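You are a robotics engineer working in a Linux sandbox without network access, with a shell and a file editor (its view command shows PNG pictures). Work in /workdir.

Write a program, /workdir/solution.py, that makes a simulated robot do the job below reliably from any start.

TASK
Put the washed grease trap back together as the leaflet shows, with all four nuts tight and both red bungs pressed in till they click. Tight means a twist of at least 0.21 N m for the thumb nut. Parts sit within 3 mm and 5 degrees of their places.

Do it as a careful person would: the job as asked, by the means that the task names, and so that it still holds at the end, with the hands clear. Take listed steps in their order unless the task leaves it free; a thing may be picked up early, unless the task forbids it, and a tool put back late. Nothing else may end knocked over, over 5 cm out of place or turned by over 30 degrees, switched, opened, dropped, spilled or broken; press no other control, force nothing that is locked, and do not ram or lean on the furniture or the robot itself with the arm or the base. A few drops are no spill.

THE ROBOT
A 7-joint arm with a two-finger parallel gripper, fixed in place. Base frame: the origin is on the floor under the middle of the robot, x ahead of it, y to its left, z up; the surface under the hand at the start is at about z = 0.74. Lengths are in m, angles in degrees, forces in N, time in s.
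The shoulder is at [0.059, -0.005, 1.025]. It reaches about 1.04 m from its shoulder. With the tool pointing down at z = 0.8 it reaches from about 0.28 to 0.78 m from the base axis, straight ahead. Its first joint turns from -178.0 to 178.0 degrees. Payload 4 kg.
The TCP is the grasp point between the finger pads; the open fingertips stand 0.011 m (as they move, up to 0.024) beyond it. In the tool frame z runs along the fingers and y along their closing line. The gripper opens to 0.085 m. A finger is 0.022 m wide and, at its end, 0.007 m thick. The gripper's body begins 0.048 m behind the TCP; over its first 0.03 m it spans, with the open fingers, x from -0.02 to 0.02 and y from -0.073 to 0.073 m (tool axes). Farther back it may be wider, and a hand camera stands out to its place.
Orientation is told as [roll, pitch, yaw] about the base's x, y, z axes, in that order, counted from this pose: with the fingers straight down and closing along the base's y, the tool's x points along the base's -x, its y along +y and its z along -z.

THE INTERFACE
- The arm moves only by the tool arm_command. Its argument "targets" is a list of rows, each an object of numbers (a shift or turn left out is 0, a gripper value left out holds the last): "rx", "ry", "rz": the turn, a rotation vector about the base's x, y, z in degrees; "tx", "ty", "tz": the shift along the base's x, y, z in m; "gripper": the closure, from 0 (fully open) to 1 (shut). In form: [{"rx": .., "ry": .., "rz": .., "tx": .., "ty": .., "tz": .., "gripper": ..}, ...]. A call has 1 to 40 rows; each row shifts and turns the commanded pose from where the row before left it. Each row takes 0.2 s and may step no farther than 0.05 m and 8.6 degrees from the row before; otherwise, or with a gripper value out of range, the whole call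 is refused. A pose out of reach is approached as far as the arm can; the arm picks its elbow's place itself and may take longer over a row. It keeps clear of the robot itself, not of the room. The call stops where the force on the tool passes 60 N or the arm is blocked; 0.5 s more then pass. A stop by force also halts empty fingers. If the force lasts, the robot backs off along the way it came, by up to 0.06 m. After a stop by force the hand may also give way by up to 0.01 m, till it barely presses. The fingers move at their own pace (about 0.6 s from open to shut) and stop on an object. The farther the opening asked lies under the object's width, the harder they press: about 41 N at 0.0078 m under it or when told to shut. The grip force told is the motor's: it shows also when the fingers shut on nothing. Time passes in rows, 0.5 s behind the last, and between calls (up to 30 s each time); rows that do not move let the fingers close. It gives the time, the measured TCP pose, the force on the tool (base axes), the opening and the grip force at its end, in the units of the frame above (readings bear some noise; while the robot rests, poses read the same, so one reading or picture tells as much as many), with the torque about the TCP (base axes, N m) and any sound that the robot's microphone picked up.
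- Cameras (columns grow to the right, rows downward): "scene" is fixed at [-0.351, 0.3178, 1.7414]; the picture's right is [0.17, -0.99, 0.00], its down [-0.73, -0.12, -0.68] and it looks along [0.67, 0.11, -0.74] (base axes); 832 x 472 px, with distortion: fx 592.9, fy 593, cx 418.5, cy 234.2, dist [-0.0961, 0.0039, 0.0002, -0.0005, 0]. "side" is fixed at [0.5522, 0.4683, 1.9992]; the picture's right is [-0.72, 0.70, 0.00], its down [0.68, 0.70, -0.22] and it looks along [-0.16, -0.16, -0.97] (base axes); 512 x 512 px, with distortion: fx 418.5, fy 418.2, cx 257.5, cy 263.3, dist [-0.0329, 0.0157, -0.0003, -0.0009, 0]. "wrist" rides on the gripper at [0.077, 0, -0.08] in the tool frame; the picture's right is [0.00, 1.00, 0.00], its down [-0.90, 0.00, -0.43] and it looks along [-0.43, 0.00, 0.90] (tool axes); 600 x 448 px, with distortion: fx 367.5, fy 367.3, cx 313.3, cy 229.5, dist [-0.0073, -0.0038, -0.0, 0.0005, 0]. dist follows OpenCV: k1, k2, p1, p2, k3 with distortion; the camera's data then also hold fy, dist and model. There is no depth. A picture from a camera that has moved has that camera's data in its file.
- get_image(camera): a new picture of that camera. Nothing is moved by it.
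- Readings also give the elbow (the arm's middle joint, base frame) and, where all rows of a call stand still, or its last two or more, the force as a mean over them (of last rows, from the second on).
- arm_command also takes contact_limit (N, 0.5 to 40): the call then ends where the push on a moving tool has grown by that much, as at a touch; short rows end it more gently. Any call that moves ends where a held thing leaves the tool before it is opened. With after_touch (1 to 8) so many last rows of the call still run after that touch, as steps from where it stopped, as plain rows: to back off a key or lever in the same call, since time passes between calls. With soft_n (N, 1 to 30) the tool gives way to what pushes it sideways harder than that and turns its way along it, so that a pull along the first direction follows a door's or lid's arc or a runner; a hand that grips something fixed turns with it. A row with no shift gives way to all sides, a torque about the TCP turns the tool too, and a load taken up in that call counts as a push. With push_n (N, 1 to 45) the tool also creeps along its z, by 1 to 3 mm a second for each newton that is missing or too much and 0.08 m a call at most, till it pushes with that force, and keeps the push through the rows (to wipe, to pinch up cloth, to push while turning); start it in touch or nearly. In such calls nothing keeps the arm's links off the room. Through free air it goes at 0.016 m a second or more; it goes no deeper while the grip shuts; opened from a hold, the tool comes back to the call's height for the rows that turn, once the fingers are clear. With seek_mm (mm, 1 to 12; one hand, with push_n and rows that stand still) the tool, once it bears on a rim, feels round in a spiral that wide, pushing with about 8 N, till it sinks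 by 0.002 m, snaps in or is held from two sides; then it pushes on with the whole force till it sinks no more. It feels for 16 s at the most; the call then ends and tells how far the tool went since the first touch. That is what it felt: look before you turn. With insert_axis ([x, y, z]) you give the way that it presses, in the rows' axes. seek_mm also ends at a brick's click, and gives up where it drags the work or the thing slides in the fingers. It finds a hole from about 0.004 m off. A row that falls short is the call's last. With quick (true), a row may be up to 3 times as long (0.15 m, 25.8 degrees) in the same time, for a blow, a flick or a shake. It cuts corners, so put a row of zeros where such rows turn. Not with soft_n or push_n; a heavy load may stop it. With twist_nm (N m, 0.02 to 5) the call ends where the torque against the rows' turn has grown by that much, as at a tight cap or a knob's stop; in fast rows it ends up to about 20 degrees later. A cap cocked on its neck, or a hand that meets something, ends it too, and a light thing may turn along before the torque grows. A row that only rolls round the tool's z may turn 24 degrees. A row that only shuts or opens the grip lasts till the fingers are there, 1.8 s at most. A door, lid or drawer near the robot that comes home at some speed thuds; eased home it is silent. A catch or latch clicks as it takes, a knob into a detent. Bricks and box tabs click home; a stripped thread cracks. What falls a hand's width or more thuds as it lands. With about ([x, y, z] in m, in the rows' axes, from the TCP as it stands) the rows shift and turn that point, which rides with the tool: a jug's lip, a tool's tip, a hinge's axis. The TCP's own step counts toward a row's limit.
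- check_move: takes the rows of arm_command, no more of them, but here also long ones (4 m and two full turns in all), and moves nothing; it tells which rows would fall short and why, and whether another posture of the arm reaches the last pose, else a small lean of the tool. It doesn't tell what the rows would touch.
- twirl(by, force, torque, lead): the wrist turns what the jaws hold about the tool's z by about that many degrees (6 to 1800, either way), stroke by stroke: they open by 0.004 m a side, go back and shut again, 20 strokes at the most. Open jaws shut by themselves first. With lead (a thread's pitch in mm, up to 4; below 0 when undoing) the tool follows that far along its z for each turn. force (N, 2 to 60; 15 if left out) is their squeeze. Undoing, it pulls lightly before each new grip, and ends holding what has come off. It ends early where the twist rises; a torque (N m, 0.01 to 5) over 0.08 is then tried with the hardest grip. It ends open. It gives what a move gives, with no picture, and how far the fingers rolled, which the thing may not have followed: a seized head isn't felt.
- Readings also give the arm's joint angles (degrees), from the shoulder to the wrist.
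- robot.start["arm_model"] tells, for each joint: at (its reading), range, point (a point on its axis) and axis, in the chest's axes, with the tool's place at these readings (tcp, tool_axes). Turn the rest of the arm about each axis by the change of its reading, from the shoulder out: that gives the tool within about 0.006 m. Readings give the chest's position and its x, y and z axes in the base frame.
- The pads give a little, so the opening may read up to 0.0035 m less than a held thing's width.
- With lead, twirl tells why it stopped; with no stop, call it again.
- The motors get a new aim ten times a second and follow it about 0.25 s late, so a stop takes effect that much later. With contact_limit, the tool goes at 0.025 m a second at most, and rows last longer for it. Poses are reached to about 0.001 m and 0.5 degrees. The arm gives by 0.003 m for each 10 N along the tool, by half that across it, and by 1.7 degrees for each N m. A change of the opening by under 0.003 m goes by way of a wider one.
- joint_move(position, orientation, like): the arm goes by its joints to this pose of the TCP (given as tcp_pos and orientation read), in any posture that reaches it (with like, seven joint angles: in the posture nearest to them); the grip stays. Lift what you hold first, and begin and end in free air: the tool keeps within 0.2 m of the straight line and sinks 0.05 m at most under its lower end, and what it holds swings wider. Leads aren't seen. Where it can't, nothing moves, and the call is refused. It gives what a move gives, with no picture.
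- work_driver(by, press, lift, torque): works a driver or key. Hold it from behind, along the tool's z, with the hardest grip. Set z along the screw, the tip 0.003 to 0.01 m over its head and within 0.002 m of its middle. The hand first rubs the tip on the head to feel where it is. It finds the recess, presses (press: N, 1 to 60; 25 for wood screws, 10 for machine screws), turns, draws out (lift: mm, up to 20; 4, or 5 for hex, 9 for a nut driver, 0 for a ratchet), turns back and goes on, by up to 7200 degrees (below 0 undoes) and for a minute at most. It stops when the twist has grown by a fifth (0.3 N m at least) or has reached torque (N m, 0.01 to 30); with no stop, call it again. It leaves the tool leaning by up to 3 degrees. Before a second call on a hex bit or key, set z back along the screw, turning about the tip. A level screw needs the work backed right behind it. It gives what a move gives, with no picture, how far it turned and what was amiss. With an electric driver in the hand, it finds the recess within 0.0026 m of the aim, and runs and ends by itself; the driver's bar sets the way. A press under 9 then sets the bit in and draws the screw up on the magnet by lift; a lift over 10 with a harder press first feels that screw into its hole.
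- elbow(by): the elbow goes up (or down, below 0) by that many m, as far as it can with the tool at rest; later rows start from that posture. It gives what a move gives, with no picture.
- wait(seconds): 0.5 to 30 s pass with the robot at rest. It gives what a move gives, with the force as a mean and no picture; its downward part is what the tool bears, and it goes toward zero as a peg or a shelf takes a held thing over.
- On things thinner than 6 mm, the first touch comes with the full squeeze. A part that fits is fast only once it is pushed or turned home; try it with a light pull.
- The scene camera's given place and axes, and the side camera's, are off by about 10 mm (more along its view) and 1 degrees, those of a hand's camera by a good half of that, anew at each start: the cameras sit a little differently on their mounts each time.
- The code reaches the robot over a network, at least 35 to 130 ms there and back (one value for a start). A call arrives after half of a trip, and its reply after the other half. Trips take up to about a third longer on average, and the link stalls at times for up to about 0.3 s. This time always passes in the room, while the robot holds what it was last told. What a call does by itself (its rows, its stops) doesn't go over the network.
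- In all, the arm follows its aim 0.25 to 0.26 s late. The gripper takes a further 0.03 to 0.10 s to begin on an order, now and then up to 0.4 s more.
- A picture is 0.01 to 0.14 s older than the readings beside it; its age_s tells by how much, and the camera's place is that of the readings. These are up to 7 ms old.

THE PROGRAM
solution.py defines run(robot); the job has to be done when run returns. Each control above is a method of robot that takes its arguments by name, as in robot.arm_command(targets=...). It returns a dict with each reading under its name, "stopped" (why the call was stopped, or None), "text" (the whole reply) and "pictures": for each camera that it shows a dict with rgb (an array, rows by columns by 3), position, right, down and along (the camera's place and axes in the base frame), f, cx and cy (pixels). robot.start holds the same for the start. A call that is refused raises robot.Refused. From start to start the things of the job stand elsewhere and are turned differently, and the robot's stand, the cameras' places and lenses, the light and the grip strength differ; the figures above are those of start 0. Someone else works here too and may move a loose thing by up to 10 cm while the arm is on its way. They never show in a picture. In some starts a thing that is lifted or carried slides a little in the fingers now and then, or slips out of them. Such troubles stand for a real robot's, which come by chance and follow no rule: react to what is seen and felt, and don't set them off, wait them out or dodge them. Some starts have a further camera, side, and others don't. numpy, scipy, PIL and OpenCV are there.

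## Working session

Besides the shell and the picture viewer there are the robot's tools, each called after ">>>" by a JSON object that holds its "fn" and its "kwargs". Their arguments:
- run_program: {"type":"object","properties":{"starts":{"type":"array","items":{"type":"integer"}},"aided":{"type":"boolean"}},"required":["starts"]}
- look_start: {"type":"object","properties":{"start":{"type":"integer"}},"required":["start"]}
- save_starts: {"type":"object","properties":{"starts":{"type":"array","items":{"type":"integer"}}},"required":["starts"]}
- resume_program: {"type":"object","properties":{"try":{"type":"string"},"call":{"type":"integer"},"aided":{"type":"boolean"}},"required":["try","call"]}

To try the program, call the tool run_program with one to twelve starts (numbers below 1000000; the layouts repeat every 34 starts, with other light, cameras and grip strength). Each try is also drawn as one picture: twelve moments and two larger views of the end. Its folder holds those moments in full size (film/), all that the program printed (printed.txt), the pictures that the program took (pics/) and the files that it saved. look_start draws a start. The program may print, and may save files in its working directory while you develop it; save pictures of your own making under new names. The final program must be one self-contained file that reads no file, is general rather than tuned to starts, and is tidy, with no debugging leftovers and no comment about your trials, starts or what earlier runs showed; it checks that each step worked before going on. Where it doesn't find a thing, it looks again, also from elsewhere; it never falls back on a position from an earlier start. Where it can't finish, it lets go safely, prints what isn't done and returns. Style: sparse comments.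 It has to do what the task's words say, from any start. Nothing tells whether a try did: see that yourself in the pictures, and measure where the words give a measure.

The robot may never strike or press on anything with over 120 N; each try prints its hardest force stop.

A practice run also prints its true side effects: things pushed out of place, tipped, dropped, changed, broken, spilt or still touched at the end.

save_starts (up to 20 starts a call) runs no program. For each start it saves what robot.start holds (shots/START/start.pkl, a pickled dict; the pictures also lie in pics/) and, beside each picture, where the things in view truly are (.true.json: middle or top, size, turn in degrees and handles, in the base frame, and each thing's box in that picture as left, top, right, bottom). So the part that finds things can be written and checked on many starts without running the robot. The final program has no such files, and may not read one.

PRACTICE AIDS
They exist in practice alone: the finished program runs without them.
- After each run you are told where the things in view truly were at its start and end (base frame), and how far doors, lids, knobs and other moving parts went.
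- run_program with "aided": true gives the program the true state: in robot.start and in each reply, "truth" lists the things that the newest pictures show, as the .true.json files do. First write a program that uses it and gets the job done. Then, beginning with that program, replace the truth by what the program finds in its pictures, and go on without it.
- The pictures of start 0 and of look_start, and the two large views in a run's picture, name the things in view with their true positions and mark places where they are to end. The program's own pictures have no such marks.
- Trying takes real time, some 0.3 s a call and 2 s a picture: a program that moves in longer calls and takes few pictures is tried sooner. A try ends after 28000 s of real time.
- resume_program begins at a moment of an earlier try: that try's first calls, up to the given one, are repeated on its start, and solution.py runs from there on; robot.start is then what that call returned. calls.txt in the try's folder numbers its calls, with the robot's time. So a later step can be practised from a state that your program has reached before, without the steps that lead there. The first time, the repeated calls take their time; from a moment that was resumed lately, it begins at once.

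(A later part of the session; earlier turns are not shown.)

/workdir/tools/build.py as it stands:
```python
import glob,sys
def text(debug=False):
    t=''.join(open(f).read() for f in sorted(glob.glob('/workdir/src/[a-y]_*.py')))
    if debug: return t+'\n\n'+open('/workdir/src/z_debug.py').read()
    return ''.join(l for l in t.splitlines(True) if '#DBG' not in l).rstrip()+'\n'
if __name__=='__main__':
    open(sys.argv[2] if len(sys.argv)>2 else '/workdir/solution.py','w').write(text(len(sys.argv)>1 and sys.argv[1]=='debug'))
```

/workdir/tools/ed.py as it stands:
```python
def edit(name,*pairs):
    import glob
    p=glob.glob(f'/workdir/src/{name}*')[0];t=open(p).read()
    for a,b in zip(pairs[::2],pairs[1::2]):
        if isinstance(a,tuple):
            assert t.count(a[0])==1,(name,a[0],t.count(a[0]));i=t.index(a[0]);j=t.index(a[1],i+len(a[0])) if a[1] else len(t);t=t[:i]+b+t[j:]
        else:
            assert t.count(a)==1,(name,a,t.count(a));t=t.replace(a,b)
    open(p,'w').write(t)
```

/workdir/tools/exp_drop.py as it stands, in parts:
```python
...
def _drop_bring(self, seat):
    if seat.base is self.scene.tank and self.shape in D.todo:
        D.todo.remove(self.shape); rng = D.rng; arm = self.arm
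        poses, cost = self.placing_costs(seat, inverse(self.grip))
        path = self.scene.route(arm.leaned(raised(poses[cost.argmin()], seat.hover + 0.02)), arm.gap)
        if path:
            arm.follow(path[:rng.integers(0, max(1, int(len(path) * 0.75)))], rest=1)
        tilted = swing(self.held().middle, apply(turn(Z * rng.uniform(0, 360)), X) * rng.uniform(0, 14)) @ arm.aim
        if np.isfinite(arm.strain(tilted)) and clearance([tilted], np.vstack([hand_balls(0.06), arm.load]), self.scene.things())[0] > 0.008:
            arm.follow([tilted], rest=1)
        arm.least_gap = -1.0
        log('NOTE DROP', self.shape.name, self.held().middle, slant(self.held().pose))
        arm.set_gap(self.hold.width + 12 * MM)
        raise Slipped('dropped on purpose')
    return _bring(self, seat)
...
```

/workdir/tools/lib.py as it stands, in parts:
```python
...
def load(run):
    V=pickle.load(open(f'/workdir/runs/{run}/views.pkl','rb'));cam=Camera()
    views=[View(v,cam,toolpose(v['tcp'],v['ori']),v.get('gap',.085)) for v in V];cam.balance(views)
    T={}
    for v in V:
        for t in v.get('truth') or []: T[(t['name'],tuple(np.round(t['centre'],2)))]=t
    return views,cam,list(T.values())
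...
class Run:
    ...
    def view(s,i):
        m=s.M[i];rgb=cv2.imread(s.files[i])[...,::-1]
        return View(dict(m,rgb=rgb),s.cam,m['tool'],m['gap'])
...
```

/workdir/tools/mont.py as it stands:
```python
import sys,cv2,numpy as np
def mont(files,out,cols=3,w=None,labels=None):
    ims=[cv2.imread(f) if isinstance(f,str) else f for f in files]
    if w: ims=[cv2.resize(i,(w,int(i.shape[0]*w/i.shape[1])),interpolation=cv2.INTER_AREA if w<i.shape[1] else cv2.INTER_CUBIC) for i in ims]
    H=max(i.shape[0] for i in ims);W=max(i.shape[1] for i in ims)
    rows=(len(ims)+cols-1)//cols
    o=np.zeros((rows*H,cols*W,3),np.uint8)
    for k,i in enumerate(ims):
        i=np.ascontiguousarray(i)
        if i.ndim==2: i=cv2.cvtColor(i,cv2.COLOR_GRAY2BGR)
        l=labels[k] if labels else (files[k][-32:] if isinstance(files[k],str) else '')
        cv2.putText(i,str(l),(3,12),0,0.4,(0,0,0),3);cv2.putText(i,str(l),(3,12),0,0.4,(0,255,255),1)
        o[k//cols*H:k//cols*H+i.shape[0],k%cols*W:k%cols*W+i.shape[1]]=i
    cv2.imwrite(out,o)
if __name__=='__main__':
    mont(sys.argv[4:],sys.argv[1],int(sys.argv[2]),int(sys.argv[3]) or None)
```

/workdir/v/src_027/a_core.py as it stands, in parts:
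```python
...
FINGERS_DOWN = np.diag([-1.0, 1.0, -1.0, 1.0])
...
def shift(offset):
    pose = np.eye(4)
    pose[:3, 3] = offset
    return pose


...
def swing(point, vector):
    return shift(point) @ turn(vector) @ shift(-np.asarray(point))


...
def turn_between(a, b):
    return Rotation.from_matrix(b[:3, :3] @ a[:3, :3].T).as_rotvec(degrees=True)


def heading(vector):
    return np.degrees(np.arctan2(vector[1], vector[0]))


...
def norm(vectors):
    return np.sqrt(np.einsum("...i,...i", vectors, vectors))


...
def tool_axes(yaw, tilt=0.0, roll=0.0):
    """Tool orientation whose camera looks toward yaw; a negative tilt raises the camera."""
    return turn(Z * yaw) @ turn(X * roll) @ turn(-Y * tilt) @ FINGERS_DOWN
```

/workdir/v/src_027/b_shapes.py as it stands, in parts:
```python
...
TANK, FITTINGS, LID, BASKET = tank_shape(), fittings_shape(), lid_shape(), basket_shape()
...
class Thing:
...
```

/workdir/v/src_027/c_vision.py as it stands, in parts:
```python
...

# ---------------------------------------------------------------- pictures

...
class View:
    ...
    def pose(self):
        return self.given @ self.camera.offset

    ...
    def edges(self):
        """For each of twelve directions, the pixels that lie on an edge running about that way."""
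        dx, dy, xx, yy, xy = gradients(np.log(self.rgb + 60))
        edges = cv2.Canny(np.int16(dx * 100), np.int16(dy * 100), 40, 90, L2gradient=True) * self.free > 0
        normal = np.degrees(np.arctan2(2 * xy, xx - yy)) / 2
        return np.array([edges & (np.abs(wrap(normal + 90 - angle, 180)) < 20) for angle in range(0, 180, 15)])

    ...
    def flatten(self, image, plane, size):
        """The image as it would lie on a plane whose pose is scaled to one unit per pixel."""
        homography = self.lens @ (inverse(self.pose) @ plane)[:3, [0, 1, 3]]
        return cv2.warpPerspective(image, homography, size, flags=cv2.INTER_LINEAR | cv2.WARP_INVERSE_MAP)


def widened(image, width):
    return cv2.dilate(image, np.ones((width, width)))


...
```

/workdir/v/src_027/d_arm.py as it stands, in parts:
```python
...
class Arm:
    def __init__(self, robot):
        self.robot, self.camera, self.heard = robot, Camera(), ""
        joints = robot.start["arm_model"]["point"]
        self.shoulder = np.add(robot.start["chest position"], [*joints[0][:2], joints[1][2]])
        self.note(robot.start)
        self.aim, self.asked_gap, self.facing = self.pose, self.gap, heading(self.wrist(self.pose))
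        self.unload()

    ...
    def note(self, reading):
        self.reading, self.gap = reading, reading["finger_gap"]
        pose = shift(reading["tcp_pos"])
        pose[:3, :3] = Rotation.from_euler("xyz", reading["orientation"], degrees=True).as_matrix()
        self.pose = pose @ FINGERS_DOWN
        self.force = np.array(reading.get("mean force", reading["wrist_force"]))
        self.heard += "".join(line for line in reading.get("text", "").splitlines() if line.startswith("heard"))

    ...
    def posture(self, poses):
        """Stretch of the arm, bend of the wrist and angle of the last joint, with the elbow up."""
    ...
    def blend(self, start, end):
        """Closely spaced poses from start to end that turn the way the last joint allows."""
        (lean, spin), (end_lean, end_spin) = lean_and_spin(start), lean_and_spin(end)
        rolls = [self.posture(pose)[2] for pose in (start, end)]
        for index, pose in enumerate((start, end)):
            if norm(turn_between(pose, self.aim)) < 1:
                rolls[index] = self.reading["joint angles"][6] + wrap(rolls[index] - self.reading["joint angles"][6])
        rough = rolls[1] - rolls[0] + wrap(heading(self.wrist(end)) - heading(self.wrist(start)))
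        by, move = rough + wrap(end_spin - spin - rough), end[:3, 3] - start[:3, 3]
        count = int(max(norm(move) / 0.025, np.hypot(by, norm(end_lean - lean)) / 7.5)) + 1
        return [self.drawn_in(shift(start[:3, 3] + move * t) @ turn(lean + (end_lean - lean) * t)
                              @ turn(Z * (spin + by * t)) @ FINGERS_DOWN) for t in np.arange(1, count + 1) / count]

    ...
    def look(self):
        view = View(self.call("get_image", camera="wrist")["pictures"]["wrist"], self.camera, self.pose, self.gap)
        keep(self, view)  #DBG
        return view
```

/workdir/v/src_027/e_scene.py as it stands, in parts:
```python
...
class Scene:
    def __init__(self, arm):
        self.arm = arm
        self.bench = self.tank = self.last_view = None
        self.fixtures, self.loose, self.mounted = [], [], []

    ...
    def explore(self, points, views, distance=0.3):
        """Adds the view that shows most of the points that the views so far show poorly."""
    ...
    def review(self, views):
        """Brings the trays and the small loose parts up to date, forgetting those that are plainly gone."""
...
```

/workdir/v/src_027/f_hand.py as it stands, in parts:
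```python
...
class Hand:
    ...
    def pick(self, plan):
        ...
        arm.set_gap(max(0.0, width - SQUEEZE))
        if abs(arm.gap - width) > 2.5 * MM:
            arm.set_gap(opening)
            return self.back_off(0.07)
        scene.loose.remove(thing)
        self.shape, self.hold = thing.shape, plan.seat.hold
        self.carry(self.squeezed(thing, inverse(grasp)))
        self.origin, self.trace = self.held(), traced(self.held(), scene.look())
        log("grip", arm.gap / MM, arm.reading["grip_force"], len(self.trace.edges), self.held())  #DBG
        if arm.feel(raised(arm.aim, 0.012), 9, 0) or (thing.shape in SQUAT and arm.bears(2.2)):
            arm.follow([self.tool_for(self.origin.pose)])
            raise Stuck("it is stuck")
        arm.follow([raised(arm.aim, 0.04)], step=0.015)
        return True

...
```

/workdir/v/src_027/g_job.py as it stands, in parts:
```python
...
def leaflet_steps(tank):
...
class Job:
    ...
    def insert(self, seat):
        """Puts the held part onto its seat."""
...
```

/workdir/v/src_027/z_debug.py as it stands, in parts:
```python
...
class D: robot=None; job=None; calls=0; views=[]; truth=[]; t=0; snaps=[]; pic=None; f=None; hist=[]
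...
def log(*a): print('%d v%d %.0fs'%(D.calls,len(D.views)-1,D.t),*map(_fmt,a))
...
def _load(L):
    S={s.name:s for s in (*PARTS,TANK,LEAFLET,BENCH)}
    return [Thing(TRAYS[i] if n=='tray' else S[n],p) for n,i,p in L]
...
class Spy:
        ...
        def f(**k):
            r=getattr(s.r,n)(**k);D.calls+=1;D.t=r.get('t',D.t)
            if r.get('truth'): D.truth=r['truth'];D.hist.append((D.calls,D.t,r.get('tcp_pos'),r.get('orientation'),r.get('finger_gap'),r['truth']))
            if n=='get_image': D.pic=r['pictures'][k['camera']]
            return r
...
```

```bash
cd /workdir; cat tools/lib.py | head -60; cat /tmp/op.txt
```

```text
import sys,pickle,time,glob
sys.path.insert(0,'/workdir/tools')
from mont import mont
for _f in sorted(glob.glob('/workdir/src/[a-y]_*.py')): exec(compile(open(_f).read(),_f,'exec'))
def log(*a): print(*a)
np.set_printoptions(precision=3,suppress=True,linewidth=170)
STARTS=(0,2,4,5,8,11,13,18,22,24,26,29)
def toolpose(p,o):
    T=shift(p);T[:3,:3]=Rotation.from_euler('xyz',o,degrees=True).as_matrix();return T@FINGERS_DOWN
def load(run):
    V=pickle.load(open(f'/workdir/runs/{run}/views.pkl','rb'));cam=Camera()
    views=[View(v,cam,toolpose(v['tcp'],v['ori']),v.get('gap',.085)) for v in V];cam.balance(views)
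    T={}
    for v in V:
        for t in v.get('truth') or []: T[(t['name'],tuple(np.round(t['centre'],2)))]=t
    return views,cam,list(T.values())
def draw(view,things,z=1,crop=None,others=None):
    im=view.rgb[...,::-1].astype(np.uint8).copy(); im[view.free==0]//=2; im[view.free==0,0]+=60
    lo=np.zeros(2,int)
    if crop is not None:
        u=view.pixels(view.outline(things[0])[0]);c=(u.min(0)+u.max(0))/2;h=(u.max(0)-u.min(0)).max()/2+15
        lo=np.clip(c-h,0,(560,400)).astype(int);hi=np.clip(c+h,lo+30,view.size).astype(int);im=im[lo[1]:hi[1],lo[0]:hi[0]];z=crop/max(hi-lo)
    im=cv2.resize(im,None,fx=z,fy=z,interpolation=cv2.INTER_CUBIC)
    for t in things:
        if not len(t.shape.edges): continue
        ok=view.visible_edges(t,[o for o in (things if others is None else others) if o is not t])
        for q in view.pixels(view.outline(t)[0])[ok]: cv2.circle(im,tuple(np.round(((q-lo+.5)*z-.5)*16).astype(int)),14,(255,0,255),-1,cv2.LINE_AA,4)
    return im
def he(cam): return np.r_[cam.offset[:3,3]*1000,turn_between(np.eye(4),cam.offset)]
ALL={s.name:s for s in (TANK,LID,BASKET,ORANGE,BLUE,BLACK,BELL,CARTRIDGE,STANDPIPE,BUNG,NUT,COLLAR,LEAFLET,BENCH)}
def shape_of(t):
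    return next(s for n,s in ALL.items() if n.split()[0] in t['name'].split())
def true_thing(t):
    sh=shape_of(t);return Thing(sh,stand(*t['centre'][:2],t['foot_top_z'][0] if not t['tilt'] else t['centre'][2]-sh.height/2,t['yaw']))
def undump(L): return [Thing(TRAYS[i] if n=='tray' else ALL[n],p) for n,i,p in L]
class Run:
    def __init__(s,name):
        s.dir=glob.glob(f'/workdir/runs/{name}*')[0] if '_' not in name else f'/workdir/runs/{name}'
        s.L=pickle.load(open(s.dir+'/log.pkl','rb'));s.cam=Camera();s.cam.offset,s.cam.white=s.L['offset'],s.L['white'];s.M=s.L['views']
        s.files=sorted(glob.glob(s.dir+'/pics/*_wrist.png'),key=lambda f:int(f.split('/')[-1].split('_')[0]))[-len(s.M):]
    def view(s,i):
        m=s.M[i];rgb=cv2.imread(s.files[i])[...,::-1]
        return View(dict(m,rgb=rgb),s.cam,m['tool'],m['gap'])
    def things(s,i): return undump(s.M[i]['things'])
    def held(s,i):
        h=s.M[i]['held'];return [Thing(ALL[h[0]],s.M[i]['tool']@h[1])] if h else []
```

```bash
cd /workdir
python3 - <<'EOF'
import sys;sys.path.insert(0,'tools')
from ed import edit
edit('e_','''        patch, half = self.bench.pose @ shift((local.min(0) + local.max(0)) / 2), np.ptp(local, axis=0) / 2 + 0.2
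''','''        patch, half = self.bench.pose @ shift((local.min(0) + local.max(0)) / 2), np.ptp(local, axis=0)[:2] / 2 + 0.2
''','''                self.explore(cells, views, 0.25 + shape.extent / 2)
            self.review(views)
''','''                self.explore(cells, views, 0.25 + shape.extent / 2)
            if not views:
                break
            self.review(views)
''')
edit('c_','''            marks = [view.flatten(widened(layer * fresh, 3), plane, self.size) for layer in view.edges[::2]]
            share = np.mean([widened(mark, width) for mark in marks], axis=0)
''','''            layers = [view.flatten(widened(layer * fresh, 3), plane, self.size) for layer in view.edges[::2]]
            share = np.mean([widened(layer, width) for layer in layers], axis=0)
''')
EOF
cat > tools/smoke.py <<'EOF'
# usage: smoke.py RUN_start snapindex "code"  : runs code paths against a fake robot that replays the nearest stored picture
import sys,pickle,glob,time;sys.path.insert(0,'/workdir/tools')
import build
exec(compile(build.text(True),'sol','exec'))
open('/tmp/sol.py','w').write(build.text(True))
d='/workdir/runs/'+sys.argv[1].replace('_','_start');L=pickle.load(open(d+'/log.pkl','rb'));M=L['views'];st=L['snaps'][int(sys.argv[2])]
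F=sorted(glob.glob(d+'/pics/*_wrist.png'),key=lambda f:int(f.split('/')[-1].split('_')[0]))[-len(M):]
class Fake:
    class Refused(Exception): pass
    def __init__(s): s.T=st['aim'].copy();s.g=.085;s.t=0;s.start=dict(s.rd(),arm_model=st['model'])
    def rd(s):
        return {'t':s.t,'tcp_pos':s.T[:3,3].tolist(),'orientation':Rotation.from_matrix((s.T@FINGERS_DOWN)[:3,:3]).as_euler('xyz',degrees=True).tolist(),'wrist_force':[0,0,0],'torque':[0,0,0],'finger_gap':s.g,'grip_force':0,'joint angles':[0]*6+[float(D.job.arm.posture(s.T)[2]) if D.job and hasattr(D.job,'arm') else 0],'chest position':[0,0,1.025],'stopped':None,'text':''}
    def arm_command(s,targets,**k):
        assert 1<=len(targets)<=40
        for r in targets:
            s.T=shift([r.get(a,0) for a in('tx','ty','tz')])@swing(s.T[:3,3],np.array([r.get(a,0.) for a in('rx','ry','rz')]))@s.T;s.t+=.2
            if 'gripper' in r: s.g=.085*(1-r['gripper'])
        return s.rd()
    def wait(s,seconds): return s.rd()
    def elbow(s,by): return s.rd()
    def get_image(s,camera):
        i=min(range(len(M)),key=lambda i:norm(M[i]['tool'][:3,3]-s.T[:3,3])+norm(turn_between(M[i]['tool'],s.T))/900)
        return {'pictures':{'wrist':dict(M[i],rgb=cv2.imread(F[i])[...,::-1])}}
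D.robot=Spy(Fake());D.f=open('/dev/null','w');job=Job(D.robot);scene=s=job.scene;hand=job.hand;a=job.arm
a.camera.offset,a.camera.white=st['offset'],st['white']
s.tank=Thing(TANK,st['tank']);s.fixtures,s.loose,s.mounted=(_load(st[k]) for k in ('fixtures','loose','mounted'));s.bench=s.fixtures[0];a.facing=heading(s.bench.pose[:,0]);s.look()
job.steps=steps=leaflet_steps(s.tank);t0=time.time()
try: exec(sys.argv[3])
except Failed as f: print('Failed',f)
print('time',time.time()-t0)
EOF
export OMP_NUM_THREADS=1 OPENBLAS_NUM_THREADS=1
python3 tools/smoke.py 027_3 0 "s.find_again(s.parts(BELL)[0], steps[2].perches); s.loose.remove(s.parts(CARTRIDGE)[0]); s.search(CARTRIDGE, s.table_cells(), 2); s.find_again(s.parts(BLUE)[0]); s.find_again(s.parts(NUT)[0]); s.examine(NUT,s.tank.place+[0,0,.1],[],[],[])" 2>&1 | tail -40 | cut -c1-160; cat /tmp/op.txt
```

```text
1 v0 0s find again bell
5 v2 10s tray moved [-0.644 3.76 0.000] 0.773
5 v2 10s NOTE gone cartridge [0.81 0.226 0.739] 0.046
5 v2 10s likeliest bell 2 0.562 [0.712 0.008 0.773] 0.000 <?>
5 v2 10s examine [0.712 0.008 0.773]
7 v3 12s likeliest bell 2 0.604 [0.714 0.009 0.775] 6.11 <?>
9 v4 13s likeliest bell 3 0.619 [0.713 0.008 0.773] 0.000 <?>
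Traceback (most recent call last):
  File "/workdir/tools/smoke.py", line 28, in <module>
    try: exec(sys.argv[3])
         ~~~~^^^^^^^^^^^^^
  File "<string>", line 1, in <module>
IndexError: list index out of range
```

```bash
cd /workdir; export OMP_NUM_THREADS=1 OPENBLAS_NUM_THREADS=1
python3 tools/smoke.py 027_3 0 "s.loose.remove(s.parts(CARTRIDGE)[0]); s.search(CARTRIDGE, s.table_cells(), 2); s.find_again(s.parts(BLUE)[0]); s.mounted.append(Thing(LID,steps[7].pose)); s.find_again(s.parts(NUT)[0],steps[12].perches); s.examine(NUT,s.tank.place+[0,0,.2],[],[],[]); s.find_again(Thing(BUNG,steps[16].pose),steps[16].perches)" 2>&1 | tail -40 | cut -c1-160; cat /tmp/op.txt
```

```text
5 v2 4s tray moved [0.431 0.501 0.000] 0.817
5 v2 4s likeliest cartridge 2 0.000
5 v2 4s examine [0.791 0.225 0.749]
9 v4 13s likeliest cartridge 2 0.000
13 v6 20s tray moved [2.47 -0.923 0.000] 0.723
13 v6 20s tray moved [0.144 -1.12 0.000] 0.726
13 v6 20s tray moved [0.216 -0.437 0.000] 0.759
13 v6 20s NOTE gone collar [0.253 0.436 0.741] 0.173
13 v6 20s spot collar [0.248 0.434 0.746] 0.000 0.389 <?>
13 v6 20s likeliest cartridge 4 0.365 [0.81 0.225 0.782] 0.000 <?>
13 v6 20s find again blue baffle
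17 v8 27s tray moved [-0.902 0.475 0.000] 0.805
17 v8 27s tray moved [0.774 0.262 0.000] 0.727
17 v8 27s spot collar [0.857 0.095 0.749] 0.000 0.297 <?>
17 v8 27s likeliest blue baffle 2 0.125 [0.582 0.182 0.796] 1.42 <?>
21 v10 32s spot collar [0.857 0.095 0.749] 0.000 0.294 <?>
21 v10 32s likeliest blue baffle 4 0.406 [0.581 0.183 0.795] 0.912 <?>
25 v12 36s tray moved [-2.68 1.59 0.000] 0.646
25 v12 36s spot collar [0.857 0.095 0.749] 0.000 0.294 <?>
25 v12 36s likeliest blue baffle 6 0.378 [0.581 0.183 0.796] 0.576 <?>
25 v12 36s find again nut
29 v14 46s tray moved [-0.039 0.5 0.000] 0.736
29 v14 46s spot collar [0.262 0.435 0.745] 0.000 0.265 <?>
29 v14 46s likeliest nut 2 0.674 [0.349 0.179 0.751] 0.000 <?>
29 v14 46s examine [0.349 0.179 0.751]
32 v15 55s likeliest nut 2 0.676 [0.349 0.179 0.751] 0.238 <?>
36 v17 58s likeliest nut 2 0.000
36 v17 58s find again bung
40 v19 63s tray moved [0.429 1.01 0.000] 0.652
40 v19 63s tray moved [-0.27 -0.514 0.000] 0.75
40 v19 63s tray moved [1.17 -1.41 0.000] 0.776
40 v19 63s NOTE gone nut [0.342 0.257 0.744] 0.241
40 v19 63s spot nut [0.331 0.42 0.75] 0.000 0.774 <?>
40 v19 63s spot collar [0.248 0.433 0.744] 0.000 0.798 <?>
40 v19 63s likeliest bung 2 0.144 [0.237 0.382 0.87] 0.000 <?>
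44 v21 69s tray moved [0.084 -1.32 0.000] 0.668
44 v21 69s likeliest bung 4 0.143 [0.237 0.382 0.87] 0.000 <?>
48 v23 75s tray moved [0.171 -0.947 0.000] 0.736
48 v23 75s likeliest bung 6 0.286 [0.552 0.437 0.871] 0.000 <?>
time 38.226235151290894
```

```bash
cd /workdir; for f in $(grep -l -i 'slipped' runs/0{17,20,21,24}_*/printed.txt); do d=$(dirname $f); grep -i 'slipped' $f | while read c rest; do echo "$d $c $rest | $(grep -B1 "^$c " $d/trace.txt | grep -o -E 'n[0-9]+ |p\[[^]]*\]' | tr '\n' ' ') | $(grep -E '=====' $f | awk -v c=$c '$1<c' | tail -1)"; done; done | cut -c1-220; cat /tmp/o1 /tmp/o2 | sed -E 's/ [a-z]{3}[0-9](\([-0-9,]*\))?( |$)/ /g; s/ [a-z]{3}1?[0-9](\([-0-9,]*\))?( |$)/ /g;s/ [a-z]{3}1?[0-9](\([-0-9,]*\))?( |$)/ /g;s/ [a-z]{3}1?[0-9](\([-0-9,]*\))?( |$)/ /g' | cut -c1-200
```

```text
runs/017_start0 508 v127 1010s SLIPPED [0.27 0.173 0.79] <far> | n1  p[0.2725, 0.1748, 0.7671] n5  p[0.272, 0.1748, 0.8168]  | 498 v123 995s ===== nut
runs/017_start13 193 v56 318s SLIPPED [0.31 0.653 0.807] <err 0.7 -0.1 51.3 t0> | n1  p[0.3091, 0.6523, 0.8016] n5  p[0.3091, 0.6523, 0.852]  | 184 v52 307s ===== lid
runs/017_start18 1165 v115 1845s SLIPPED [0.638 0.553 0.888] <err 6.5 -1.5 11.4 t38> | n30  p[0.6429, 0.5152, 0.9369] n4  p[0.6379, 0.5472, 0.9234]  | 1152 v110 1822s ===== nut
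runs/020_start7 103 v27 181s NOTE fault it slipped out of the fingers <far> | n3  p[0.6755, 0.0297, 0.8671] n30  p[0.6764, 0.0304, 1.0003]  | 91 v23 164s ===== bell
runs/020_start7 210 v53 363s NOTE fault it slipped out of the fingers <err 0.9 -0.9 13.6 t1> | n1  p[0.69, 0.2332, 0.8593] n1  p[0.6895, 0.2326, 0.8724]  | 200 v49 351s ===== black baffle
runs/020_start7 255 v67 422s NOTE fault it slipped out of the fingers <far> | n3  p[0.5683, 0.1187, 0.9014] n29  p[0.568, 0.1198, 1.0019]  | 243 v63 407s ===== basket
runs/020_start9 784 v268 1670s NOTE fault it slipped out of the fingers <far> | n3  p[0.2615, 0.3974, 0.8214] n12  p[0.3583, 0.4585, 0.9295]  | 228 v64 386s ===== collar
runs/021_start33 295 v83 477s NOTE fault it slipped out of the fingers <err 3.7 3.0 51.4 t0> | n1  p[0.2842, 0.2986, 0.7814] n3  p[0.2845, 0.2994, 0.823]  | 284 v79 463s ===== collar
runs/021_start33 411 v132 1194s NOTE fault it slipped out of the fingers <far> | n3  p[0.2813, 0.2973, 0.8213] n20  p[0.3343, 0.3164, 0.9231]  | 284 v79 463s ===== collar
runs/024_start70 437 v106 753s NOTE fault it slipped out of the fingers <far> | n1  p[0.3118, 0.2268, 0.7794] n3  p[0.3118, 0.2277, 0.8195]  | 427 v102 737s ===== nut
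runs/024_start71 144 v33 230s NOTE fault it slipped out of the fingers <err 2.6 3.0 52.9 t3> | n1  p[0.6485, 0.2511, 0.8625] n3  p[0.6494, 0.2511, 0.9029]  | 133 v29 218s ===== orange baffle
runs/024_start71 700 v130 1336s NOTE fault it slipped out of the fingers <?> | n3  p[0.2146, 0.3207, 0.829] n25  p[0.3617, 0.5113, 0.9801]  | 688 v126 1317s ===== bung
runs/024_start72 91 v27 169s NOTE fault it slipped out of the fingers <far> | n3  p[0.47, 0.0528, 0.8675] n37  p[0.471, 0.0528, 0.9874]  | 79 v23 152s ===== bell
0: col24(24) t46 [731 107  19 165]
1: col22(-8) nut20(16) t29 [731 116  16 166]
2: nut18(-24) t63 [731 105  20 158]
3: col20(-8) t28 [731 107  18 167]
4: col22(-24) col24(16) nut24(-16) nut44D>22(-32) t319 [731 106  23 175]
17: nut8 t48 [731 106  17 167]
18: ora35(-40) col22(24) nut31VNone>19(-32) t60 [731 104  23 156]
19: col14 t35 [731 107  19 147]
20: nut9 nut26D>13 nut29D>13(8) t572 [731 106  16 167]
21: col37D>21(-8) t70 [731 107  18 129]
```

```bash
cd /workdir; pkill -f offplan.py; sed -i 's/len(path) \* 0.75/len(path) * 0.5/; s/rng.uniform(0, 14)/rng.uniform(0, 9)/; s/seat.hover + 0.02/seat.hover/' tools/exp_drop.py; cat > tools/mk.py <<'EOF'
import sys;sys.path.insert(0,'/workdir/tools')
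import build
open('/workdir/solution.py','w').write(build.text(True)+'\n'+''.join(open(a).read() for a in sys.argv[1:]))
EOF
python3 tools/mk.py tools/exp_drop.py; python3 -c "import solution"
```

```text
(no output)
```

>>> {"fn": "run_program", "kwargs": {"starts": [0,1,2,3,4,7,9,12,13,18,20,27], "aided": true}}

```text
start 0: the program ran to its end; ended at 660 s after 348 calls; force stops 0; side effects: none; picture: runs/028_start0/film.png
truly, at the start (base frame, m): grease trap tank middle [0.516, 0.389, 0.808], turned 129.0 degrees; strainer basket middle [0.585, 0.015, 0.794], turned 135.0 degrees; slotted black baffle middle [0.685, 0.145, 0.795], turned 45.0 degrees; blue weir baffle middle [0.652, 0.112, 0.795], turned 45.0 degrees; orange outlet baffle middle [0.719, 0.179, 0.795], turned 45.0 degrees; enzyme cartridge middle [0.518, 0.058, 0.788], turned -142.0 degrees; white standpipe middle [0.492, -0.056, 0.773], turned 73.0 degrees; grey trap bell middle [0.718, -0.169, 0.773], turned 116.0 degrees; grease trap lid middle [0.215, 0.685, 0.777], turned 140.0 degrees; nylon collar middle [0.44, 0.289, 0.744], turned 118.0 degrees; nylon collar middle [0.463, 0.206, 0.744], turned -54.0 degrees; nylon collar middle [0.448, 0.167, 0.748], turned -90.0 degrees; nylon collar middle [0.409, 0.03, 0.744], turned 65.0 degrees; thumb nut middle [0.199, 0.351, 0.747], turned 134.0 degrees; thumb nut middle [0.435, 0.097, 0.751], turned 171.0 degrees; thumb nut middle [0.318, 0.135, 0.747], turned -3.0 degrees
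truly, at the end (base frame, m): grease trap tank middle [0.516, 0.389, 0.808], turned 129.0 degrees; strainer basket middle [0.585, 0.015, 0.794], turned 135.0 degrees; slotted black baffle middle [0.685, 0.145, 0.795], turned 45.0 degrees; blue weir baffle middle [0.652, 0.112, 0.795], turned 45.0 degrees; orange outlet baffle middle [0.719, 0.179, 0.795], turned 45.0 degrees; enzyme cartridge middle [0.53, 0.373, 0.791], turned -118.0 degrees; white standpipe middle [0.516, -0.075, 0.756], turned 51.0 degrees; grey trap bell middle [0.718, -0.169, 0.773], turned 116.0 degrees; grease trap lid middle [0.515, 0.389, 0.878], turned 129.0 degrees; nylon collar middle [0.44, 0.289, 0.744], turned 118.0 degrees; nylon collar middle [0.463, 0.206, 0.744], turned -54.0 degrees; nylon collar middle [0.448, 0.167, 0.748], turned -90.0 degrees; nylon collar middle [0.65, 0.313, 0.864], turned 59.0 degrees; thumb nut middle [0.649, 0.313, 0.876], turned -38.0 degrees; thumb nut middle [0.435, 0.097, 0.751], turned 171.0 degrees; thumb nut middle [0.318, 0.135, 0.747], turned -3.0 degrees
......................................................................................................................................................................................................................................................................................................................................................................................................................................................................................................................................................................................................................................................................................................................................................................................................................................................................................................................................................................................................................................................................................................................................................................................................................................................................................................................................................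...................................................................................................................................................................................................................................................................................................................................................................................................................................................................................................................................................................................................................................................................................................................................................................................................................................................................................................................................................................................................................................................................................................................................................................................................
348 v86 660s END left 0 real 861 cpu 99.9

start 1: the program ran to its end; ended at 1313 s after 606 calls; force stops 0; side effects: trap plug1 on the floor; picture: runs/028_start1/film.png
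truly, at the start (base frame, m): grease trap tank middle [0.562, 0.001, 0.808], turned 67.0 degrees; strainer basket middle [0.415, -0.298, 0.794], turned -4.0 degrees; slotted black baffle middle [0.545, -0.303, 0.795], turned -4.0 degrees; blue weir baffle middle [0.498, -0.3, 0.795], turned -4.0 degrees; orange outlet baffle middle [0.593, -0.306, 0.795], turned -4.0 degrees; enzyme cartridge middle [0.473, -0.535, 0.784], turned 94.0 degrees; white standpipe middle [0.415, -0.43, 0.777], turned 71.0 degrees; grey trap bell middle [0.322, -0.321, 0.777], turned -60.0 degrees; grease trap lid middle [0.619, 0.363, 0.777], turned -166.0 degrees; nylon collar middle [0.379, -0.064, 0.748], turned -38.0 degrees; nylon collar middle [0.307, -0.113, 0.748], turned 52.0 degrees; nylon collar middle [0.332, 0.08, 0.748], turned 165.0 degrees; nylon collar middle [0.372, -0.014, 0.748], turned -127.0 degrees; thumb nut middle [0.271, -0.042, 0.747], turned 150.0 degrees; thumb nut middle [0.325, 0.038, 0.751], turned 13.0 degrees; thumb nut middle [0.282, 0.22, 0.747], turned -47.0 degrees
truly, at the end (base frame, m): grease trap tank middle [0.562, 0.001, 0.808], turned 67.0 degrees; strainer basket middle [0.415, -0.298, 0.794], turned -4.0 degrees; slotted black baffle middle [0.545, -0.303, 0.795], turned -4.0 degrees; blue weir baffle middle [0.498, -0.3, 0.795], turned -4.0 degrees; orange outlet baffle middle [0.593, -0.306, 0.795], turned -4.0 degrees; enzyme cartridge middle [0.554, -0.018, 0.791], turned -9.0 degrees; white standpipe middle [0.597, 0.082, 0.78], turned 152.0 degrees; grey trap bell middle [0.597, 0.082, 0.812], turned 56.0 degrees; grease trap lid middle [0.563, 0.001, 0.878], turned -113.0 degrees; nylon collar middle [0.379, -0.064, 0.748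], turned -38.0 degrees; nylon collar middle [0.307, -0.113, 0.748], turned 52.0 degrees; nylon collar middle [0.557, -0.153, 0.864], turned 132.0 degrees; nylon collar middle [0.373, -0.015, 0.748], turned -121.0 degrees; thumb nut middle [0.271, -0.042, 0.747], turned 150.0 degrees; thumb nut middle [0.325, 0.038, 0.751], turned 14.0 degrees; thumb nut middle [0.557, -0.152, 0.876], turned 150.0 degrees
.......................................................................................................................................................................................................................................................................................................................................................................................................................................................................................................................................................................................................................................................................................................................................................................................................................................................................................................................................................................................................................................................................................................................................................................................................................................................................................................................................................................................................................................................................................................................................................................................................................................................................................................................................................................................................................................................................................................................................................................................................................................................................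............................................................................................................................................................................................................................................................................................................................................................................................................................................................................
606 v177 1313s END left 0 real 1.35e+03 cpu 191

start 2: the program ran to its end; ended at 4040 s after 1888 calls; force stops 0; side effects: none; picture: runs/028_start2/film.png
truly, at the start (base frame, m): grease trap tank middle [0.498, 0.511, 0.808], turned 152.0 degrees; strainer basket middle [0.607, 0.078, 0.794], turned -43.0 degrees; slotted black baffle middle [0.65, 0.251, 0.795], turned 45.0 degrees; blue weir baffle middle [0.617, 0.218, 0.795], turned 45.0 degrees; orange outlet baffle middle [0.684, 0.285, 0.795], turned 45.0 degrees; enzyme cartridge middle [0.727, 0.384, 0.784], turned 109.0 degrees; white standpipe middle [0.482, 0.1, 0.777], turned -96.0 degrees; grey trap bell middle [0.895, 0.239, 0.773], turned -133.0 degrees; grease trap lid middle [0.176, 0.774, 0.777], turned -178.0 degrees; nylon collar middle [0.238, 0.441, 0.748], turned -31.0 degrees; nylon collar middle [0.375, 0.153, 0.744], turned -99.0 degrees; nylon collar middle [0.134, 0.397, 0.744], turned -62.0 degrees; nylon collar middle [0.197, 0.322, 0.744], turned 57.0 degrees; thumb nut middle [0.297, 0.36, 0.751], turned -112.0 degrees; thumb nut middle [0.331, 0.414, 0.751], turned 126.0 degrees; thumb nut middle [0.41, 0.335, 0.751], turned 20.0 degrees
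truly, at the end (base frame, m): grease trap tank middle [0.499, 0.503, 0.808], turned 148.0 degrees; strainer basket middle [0.607, 0.078, 0.794], turned -43.0 degrees; slotted black baffle middle [0.65, 0.251, 0.795], turned 45.0 degrees; blue weir baffle middle [0.617, 0.218, 0.795], turned 45.0 degrees; orange outlet baffle middle [0.684, 0.285, 0.795], turned 45.0 degrees; enzyme cartridge middle [0.653, 0.426, 0.784], turned 123.0 degrees; white standpipe middle [0.423, 0.55, 0.78], turned 97.0 degrees; grey trap bell middle [0.896, 0.197, 0.768], turned -160.0 degrees; grease trap lid middle [0.499, 0.503, 0.878], turned 148.0 degrees; nylon collar middle [0.649, 0.474, 0.864], turned -6.0 degrees; nylon collar middle [0.375, 0.153, 0.744], turned -99.0 degrees; nylon collar middle [0.466, 0.282, 0.753], turned 157.0 degrees; nylon collar middle [0.197, 0.322, 0.744], turned 57.0 degrees; thumb nut middle [0.649, 0.474, 0.876], turned 165.0 degrees; thumb nut middle [0.331, 0.414, 0.751], turned 126.0 degrees; thumb nut middle [0.41, 0.335, 0.751], turned 20.0 degrees
..........................................................................................................................................................................................................................................................................................................................................................................................................................................................................................................................................................................................................................................................................................................................................................................................................................................................................................................................................................................................................................................................................................................................................................................................................................................................................................................................................................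........................................................................................................................................................................................................................................................................................................................................................................................................................................................................................................................................................................................................................................................................................................................................................................................................................................................................................................................................................................................................................................................................................................................................................................................
1888 v205 4040s END left 0 real 3.94e+03 cpu 339

start 3: the program ran to its end; ended at 1359 s after 667 calls; force stops 0; side effects: none; picture: runs/028_start3/film.png
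truly, at the start (base frame, m): grease trap tank middle [0.474, 0.476, 0.808], turned -28.0 degrees; strainer basket middle [0.571, 0.053, 0.794], turned 89.0 degrees; slotted black baffle middle [0.615, 0.216, 0.795], turned 45.0 degrees; blue weir baffle middle [0.581, 0.182, 0.795], turned 45.0 degrees; orange outlet baffle middle [0.649, 0.25, 0.795], turned 45.0 degrees; enzyme cartridge middle [0.81, 0.225, 0.784], turned 169.0 degrees; white standpipe middle [0.435, 0.077, 0.777], turned 154.0 degrees; grey trap bell middle [0.734, -0.009, 0.773], turned 36.0 degrees; grease trap lid middle [0.065, 0.677, 0.776], turned 129.0 degrees; nylon collar middle [0.326, 0.113, 0.744], turned 82.0 degrees; nylon collar middle [0.109, 0.327, 0.744], turned 115.0 degrees; nylon collar middle [0.252, 0.439, 0.744], turned 150.0 degrees; nylon collar middle [0.156, 0.384, 0.748], turned 81.0 degrees; thumb nut middle [0.244, 0.204, 0.747], turned 106.0 degrees; thumb nut middle [0.269, 0.298, 0.751], turned -175.0 degrees; thumb nut middle [0.343, 0.258, 0.751], turned -45.0 degrees
truly, at the end (base frame, m): grease trap tank middle [0.474, 0.477, 0.808], turned -28.0 degrees; strainer basket middle [0.564, 0.062, 0.794], turned 89.0 degrees; slotted black baffle middle [0.606, 0.224, 0.795], turned 46.0 degrees; blue weir baffle middle [0.566, 0.198, 0.795], turned 46.0 degrees; orange outlet baffle middle [0.639, 0.258, 0.795], turned 46.0 degrees; enzyme cartridge middle [0.455, 0.487, 0.791], turned 159.0 degrees; white standpipe middle [0.553, 0.435, 0.78], turned 65.0 degrees; grey trap bell middle [0.658, 0.108, 0.772], turned 150.0 degrees; grease trap lid middle [0.474, 0.478, 0.878], turned 152.0 degrees; nylon collar middle [0.326, 0.113, 0.744], turned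 82.0 degrees; nylon collar middle [0.322, 0.496, 0.864], turned 122.0 degrees; nylon collar middle [0.267, 0.447, 0.744], turned 78.0 degrees; nylon collar middle [0.156, 0.384, 0.748], turned 81.0 degrees; thumb nut middle [0.244, 0.204, 0.747], turned 106.0 degrees; thumb nut middle [0.322, 0.495, 0.876], turned 125.0 degrees; thumb nut middle [0.339, 0.29, 0.754], turned -32.0 degrees
........................................................................................................................................................................................................................................................................................................................................................................................................................................................................................................................................................................................................................................................................................................................................................................................................................................................................................................................................................................................................................................................................................................................................................................................................................................................................................................................................................................................................................................................................................................................................................................................................................................................................................................................................................................................................................................................................................................................................................................................................................................................................................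...........................................................................................................................................................................................................................................................................................................................................................................................................................................................
667 v202 1359s END left 0 real 1.61e+03 cpu 326

start 4: the program ran to its end; ended at 1175 s after 586 calls; force stops 0; side effects: none; picture: runs/028_start4/film.png
truly, at the start (base frame, m): grease trap tank middle [0.444, 0.492, 0.808], turned 72.0 degrees; strainer basket middle [0.489, 0.157, 0.794], turned 45.0 degrees; slotted black baffle middle [0.579, 0.251, 0.795], turned 45.0 degrees; blue weir baffle middle [0.546, 0.218, 0.795], turned 45.0 degrees; orange outlet baffle middle [0.613, 0.285, 0.795], turned 45.0 degrees; enzyme cartridge middle [0.702, 0.173, 0.788], turned 8.0 degrees; white standpipe middle [0.723, 0.093, 0.773], turned 92.0 degrees; grey trap bell middle [0.47, 0.054, 0.777], turned 130.0 degrees; grease trap lid middle [0.141, 0.703, 0.777], turned -14.0 degrees; nylon collar middle [0.212, 0.393, 0.748], turned -117.0 degrees; nylon collar middle [0.212, 0.499, 0.744], turned -44.0 degrees; nylon collar middle [0.183, 0.346, 0.748], turned -127.0 degrees; nylon collar middle [0.416, 0.017, 0.744], turned -50.0 degrees; thumb nut middle [0.31, 0.3, 0.751], turned 150.0 degrees; thumb nut middle [0.294, 0.151, 0.747], turned -60.0 degrees; thumb nut middle [0.099, 0.353, 0.747], turned 146.0 degrees
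truly, at the end (base frame, m): grease trap tank middle [0.444, 0.492, 0.808], turned 72.0 degrees; strainer basket middle [0.487, 0.156, 0.794], turned 47.0 degrees; slotted black baffle middle [0.581, 0.252, 0.795], turned 45.0 degrees; blue weir baffle middle [0.548, 0.219, 0.795], turned 45.0 degrees; orange outlet baffle middle [0.614, 0.285, 0.795], turned 45.0 degrees; enzyme cartridge middle [0.437, 0.472, 0.791], turned 53.0 degrees; white standpipe middle [0.543, 0.444, 0.756], turned 170.0 degrees; grey trap bell middle [0.47, 0.054, 0.777], turned 130.0 degrees; grease trap lid middle [0.445, 0.493, 0.878], turned -108.0 degrees; nylon collar middle [0.229, 0.391, 0.748], turned -115.0 degrees; nylon collar middle [0.27, 0.452, 0.749], turned -45.0 degrees; nylon collar middle [0.451, 0.339, 0.864], turned -133.0 degrees; nylon collar middle [0.416, 0.017, 0.744], turned -50.0 degrees; thumb nut middle [0.452, 0.339, 0.876], turned -26.0 degrees; thumb nut middle [0.26, 0.17, 0.747], turned 171.0 degrees; thumb nut middle [0.099, 0.353, 0.747], turned 146.0 degrees
.......................................................................................................................................................................................................................................................................................................................................................................................................................................................................................................................................................................................................................................................................................................................................................................................................................................................................................................................................................................................................................................................................................................................................................................................................................................................................................................................................................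.............................................................................................................................................................................................................................................................................................................................................................................................................................................................................................................................................................................................................................................................................................................................................................................................................................................................................................................................................................................................................................................................................................................................................................................................
586 v164 1175s END left 0 real 1.5e+03 cpu 269

start 7: the program ran to its end; ended at 1584 s after 811 calls; force stops 0; side effects: none; picture: runs/028_start7/film.png
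truly, at the start (base frame, m): grease trap tank middle [0.503, 0.442, 0.808], turned -37.0 degrees; strainer basket middle [0.569, 0.12, 0.794], turned 50.0 degrees; slotted black baffle middle [0.693, 0.23, 0.795], turned 45.0 degrees; blue weir baffle middle [0.66, 0.197, 0.795], turned 45.0 degrees; orange outlet baffle middle [0.727, 0.264, 0.795], turned 45.0 degrees; enzyme cartridge middle [0.869, 0.067, 0.784], turned 14.0 degrees; white standpipe middle [0.663, -0.1, 0.773], turned 111.0 degrees; grey trap bell middle [0.675, 0.03, 0.777], turned -92.0 degrees; grease trap lid middle [0.205, 0.703, 0.777], turned -72.0 degrees; nylon collar middle [0.392, 0.24, 0.748], turned -118.0 degrees; nylon collar middle [0.337, 0.36, 0.748], turned 18.0 degrees; nylon collar middle [0.304, 0.207, 0.744], turned -19.0 degrees; nylon collar middle [0.174, 0.395, 0.744], turned 139.0 degrees; thumb nut middle [0.366, 0.328, 0.751], turned -112.0 degrees; thumb nut middle [0.409, 0.162, 0.751], turned -138.0 degrees; thumb nut middle [0.414, 0.277, 0.751], turned 148.0 degrees
truly, at the end (base frame, m): grease trap tank middle [0.503, 0.442, 0.808], turned -37.0 degrees; strainer basket middle [0.568, 0.12, 0.794], turned 50.0 degrees; slotted black baffle middle [0.691, 0.228, 0.795], turned 45.0 degrees; blue weir baffle middle [0.66, 0.196, 0.795], turned 45.0 degrees; orange outlet baffle middle [0.725, 0.262, 0.795], turned 45.0 degrees; enzyme cartridge middle [0.486, 0.454, 0.791], turned -72.0 degrees; white standpipe middle [0.575, 0.388, 0.78], turned -131.0 degrees; grey trap bell middle [0.641, 0.172, 0.777], turned -110.0 degrees; grease trap lid middle [0.502, 0.442, 0.878], turned -37.0 degrees; nylon collar middle [0.355, 0.483, 0.864], turned -111.0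 degrees; nylon collar middle [0.337, 0.36, 0.748], turned 18.0 degrees; nylon collar middle [0.304, 0.207, 0.744], turned -19.0 degrees; nylon collar middle [0.174, 0.395, 0.744], turned 139.0 degrees; thumb nut middle [0.366, 0.328, 0.751], turned -112.0 degrees; thumb nut middle [0.409, 0.162, 0.751], turned -138.0 degrees; thumb nut middle [0.414, 0.277, 0.751], turned 148.0 degrees
..........................................................................................................................................................................................................................................................................................................................................................................................................................................................................................................................................................................................................................................................................................................................................................................................................................................................................................................................................................................................................................................................................................................................................................................................................................................................................................................................................................................................................................................................................................................................................................................................................................................................................................................................................................................................................................................................................................................................................................................................................................................................................................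.........................................................................................................................................................................................................................................................................................................................................................................................................................................................
811 v271 1584s END left 0 real 1.73e+03 cpu 354

start 9: the program ran to its end; ended at 676 s after 343 calls; force stops 0; side effects: trap collar2 on the floor; picture: runs/028_start9/film.png
truly, at the start (base frame, m): grease trap tank middle [0.487, 0.419, 0.808], turned -50.0 degrees; strainer basket middle [0.577, 0.12, 0.794], turned -38.0 degrees; slotted black baffle middle [0.691, 0.224, 0.795], turned 45.0 degrees; blue weir baffle middle [0.658, 0.19, 0.795], turned 45.0 degrees; orange outlet baffle middle [0.725, 0.258, 0.795], turned 45.0 degrees; enzyme cartridge middle [0.796, -0.001, 0.784], turned -132.0 degrees; white standpipe middle [0.895, 0.114, 0.773], turned -172.0 degrees; grey trap bell middle [0.637, -0.009, 0.777], turned 45.0 degrees; grease trap lid middle [0.329, 0.755, 0.777], turned 42.0 degrees; nylon collar middle [0.222, 0.363, 0.748], turned 44.0 degrees; nylon collar middle [0.269, 0.422, 0.748], turned 7.0 degrees; nylon collar middle [0.39, 0.117, 0.744], turned -163.0 degrees; nylon collar middle [0.211, 0.293, 0.744], turned -40.0 degrees; thumb nut middle [0.311, 0.316, 0.751], turned -172.0 degrees; thumb nut middle [0.431, 0.249, 0.751], turned -22.0 degrees; thumb nut middle [0.171, 0.432, 0.747], turned -148.0 degrees
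truly, at the end (base frame, m): grease trap tank middle [0.487, 0.419, 0.808], turned -50.0 degrees; strainer basket middle [0.577, 0.12, 0.794], turned -38.0 degrees; slotted black baffle middle [0.691, 0.224, 0.795], turned 45.0 degrees; blue weir baffle middle [0.658, 0.19, 0.795], turned 45.0 degrees; orange outlet baffle middle [0.725, 0.258, 0.795], turned 45.0 degrees; enzyme cartridge middle [0.788, -0.056, 0.752], turned 174.0 degrees; white standpipe middle [0.797, 0.19, 0.759], turned 6.0 degrees; grey trap bell middle [0.637, -0.009, 0.777], turned 45.0 degrees; grease trap lid middle [0.488, 0.418, 0.878], turned 130.0 degrees; nylon collar middle [0.222, 0.363, 0.748], turned 44.0 degrees; nylon collar middle [0.353, 0.493, 0.864], turned -38.0 degrees; nylon collar middle [0.421, 0.224, 0.009], turned 161.0 degrees; nylon collar middle [0.211, 0.293, 0.744], turned -40.0 degrees; thumb nut middle [0.353, 0.493, 0.876], turned 140.0 degrees; thumb nut middle [0.431, 0.249, 0.751], turned -22.0 degrees; thumb nut middle [0.173, 0.428, 0.754], turned -109.0 degrees
.......................................................................................................................................................................................................................................................................................................................................................................................................................................................................................................................................................................................................................................................................................................................................................................................................................................................................................................................................................................................................................................................................................................................................................................................................................................................................................................................................................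...................................................................................................................................................................................................................................................................................................................................................................................................................................................................................................................................................................................................................................................................................................................................................................................................................................................................................................................................................................................................................................................................................................................................................................................................
343 v86 676s END left 0 real 868 cpu 106

start 12: the program ran to its end; ended at 1062 s after 537 calls; force stops 0; side effects: pressed on door leaf with the arm or base; picture: runs/028_start12/film.png
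truly, at the start (base frame, m): grease trap tank middle [0.412, 0.579, 0.808], turned -47.0 degrees; strainer basket middle [0.525, 0.263, 0.794], turned 45.0 degrees; slotted black baffle middle [0.614, 0.357, 0.795], turned 45.0 degrees; blue weir baffle middle [0.581, 0.324, 0.795], turned 45.0 degrees; orange outlet baffle middle [0.649, 0.391, 0.795], turned 45.0 degrees; enzyme cartridge middle [0.502, 0.135, 0.788], turned -177.0 degrees; white standpipe middle [0.749, 0.444, 0.773], turned 41.0 degrees; grey trap bell middle [0.649, 0.053, 0.773], turned 56.0 degrees; grease trap lid middle [0.079, 0.851, 0.777], turned -38.0 degrees; nylon collar middle [0.251, 0.325, 0.744], turned -61.0 degrees; nylon collar middle [0.2, 0.564, 0.748], turned 36.0 degrees; nylon collar middle [0.359, 0.31, 0.748], turned -38.0 degrees; nylon collar middle [0.317, 0.414, 0.748], turned 63.0 degrees; thumb nut middle [0.219, 0.365, 0.747], turned -71.0 degrees; thumb nut middle [0.212, 0.508, 0.751], turned 71.0 degrees; thumb nut middle [0.372, 0.369, 0.751], turned -88.0 degrees
truly, at the end (base frame, m): grease trap tank middle [0.412, 0.579, 0.808], turned -47.0 degrees; strainer basket middle [0.509, 0.277, 0.794], turned 44.0 degrees; slotted black baffle middle [0.614, 0.357, 0.795], turned 45.0 degrees; blue weir baffle middle [0.581, 0.324, 0.795], turned 45.0 degrees; orange outlet baffle middle [0.648, 0.39, 0.795], turned 45.0 degrees; enzyme cartridge middle [0.513, 0.124, 0.756], turned -135.0 degrees; white standpipe middle [0.473, 0.513, 0.78], turned -68.0 degrees; grey trap bell middle [0.473, 0.514, 0.812], turned -142.0 degrees; grease trap lid middle [0.413, 0.579, 0.878], turned -47.0 degrees; nylon collar middle [0.275, 0.646, 0.864], turned -62.0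 degrees; nylon collar middle [0.2, 0.564, 0.748], turned 36.0 degrees; nylon collar middle [0.359, 0.31, 0.748], turned -38.0 degrees; nylon collar middle [0.317, 0.413, 0.748], turned 60.0 degrees; thumb nut middle [0.219, 0.365, 0.747], turned -71.0 degrees; thumb nut middle [0.274, 0.646, 0.876], turned -75.0 degrees; thumb nut middle [0.372, 0.369, 0.751], turned -88.0 degrees
...............................................................................................................................................................................................................................................................................................................................................................................................................................................................................................................................................................................................................................................................................................................................................................................................................................................................................................................................................................................................................................................................................................................................................................................................................................................................................................................................................................................................................................................................................................................................................................................................................................................................................................................................................................................................................................................................................................................................................................................................................................................................................................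....................................................................................................................................................................................................................................................................................................................................................................................................................................................
536 v156 1062s END left 0 real 1.29e+03 cpu 177

start 13: the program ran to its end; ended at 1396 s after 703 calls; force stops 0; side effects: none; picture: runs/028_start13/film.png
truly, at the start (base frame, m): grease trap tank middle [0.507, 0.493, 0.808], turned 57.0 degrees; strainer basket middle [0.595, 0.121, 0.794], turned 45.0 degrees; slotted black baffle middle [0.685, 0.216, 0.795], turned 45.0 degrees; blue weir baffle middle [0.652, 0.182, 0.795], turned 45.0 degrees; orange outlet baffle middle [0.719, 0.25, 0.795], turned 45.0 degrees; enzyme cartridge middle [0.653, 0.362, 0.784], turned -73.0 degrees; white standpipe middle [0.57, 0.024, 0.777], turned -65.0 degrees; grey trap bell middle [0.854, 0.078, 0.773], turned -39.0 degrees; grease trap lid middle [0.31, 0.654, 0.777], turned -129.0 degrees; nylon collar middle [0.393, 0.286, 0.748], turned -85.0 degrees; nylon collar middle [0.361, 0.254, 0.748], turned 30.0 degrees; nylon collar middle [0.328, 0.305, 0.748], turned -96.0 degrees; nylon collar middle [0.397, 0.226, 0.748], turned 16.0 degrees; thumb nut middle [0.383, 0.126, 0.747], turned 150.0 degrees; thumb nut middle [0.33, 0.358, 0.751], turned 134.0 degrees; thumb nut middle [0.287, 0.393, 0.751], turned 3.0 degrees
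truly, at the end (base frame, m): grease trap tank middle [0.507, 0.493, 0.808], turned 57.0 degrees; strainer basket middle [0.595, 0.121, 0.794], turned 45.0 degrees; slotted black baffle middle [0.685, 0.216, 0.795], turned 45.0 degrees; blue weir baffle middle [0.652, 0.182, 0.795], turned 45.0 degrees; orange outlet baffle middle [0.719, 0.25, 0.795], turned 45.0 degrees; enzyme cartridge middle [0.495, 0.475, 0.791], turned -153.0 degrees; white standpipe middle [0.136, 0.45, 0.756], turned -68.0 degrees; grey trap bell middle [0.854, 0.078, 0.773], turned -39.0 degrees; grease trap lid middle [0.507, 0.493, 0.878], turned -123.0 degrees; nylon collar middle [0.393, 0.286, 0.748], turned -85.0 degrees; nylon collar middle [0.361, 0.254, 0.748], turned 30.0 degrees; nylon collar middle [0.331, 0.307, 0.748], turned -99.0 degrees; nylon collar middle [0.475, 0.343, 0.864], turned 50.0 degrees; thumb nut middle [0.421, 0.084, 0.747], turned -56.0 degrees; thumb nut middle [0.33, 0.358, 0.751], turned 134.0 degrees; thumb nut middle [0.474, 0.343, 0.876], turned -118.0 degrees
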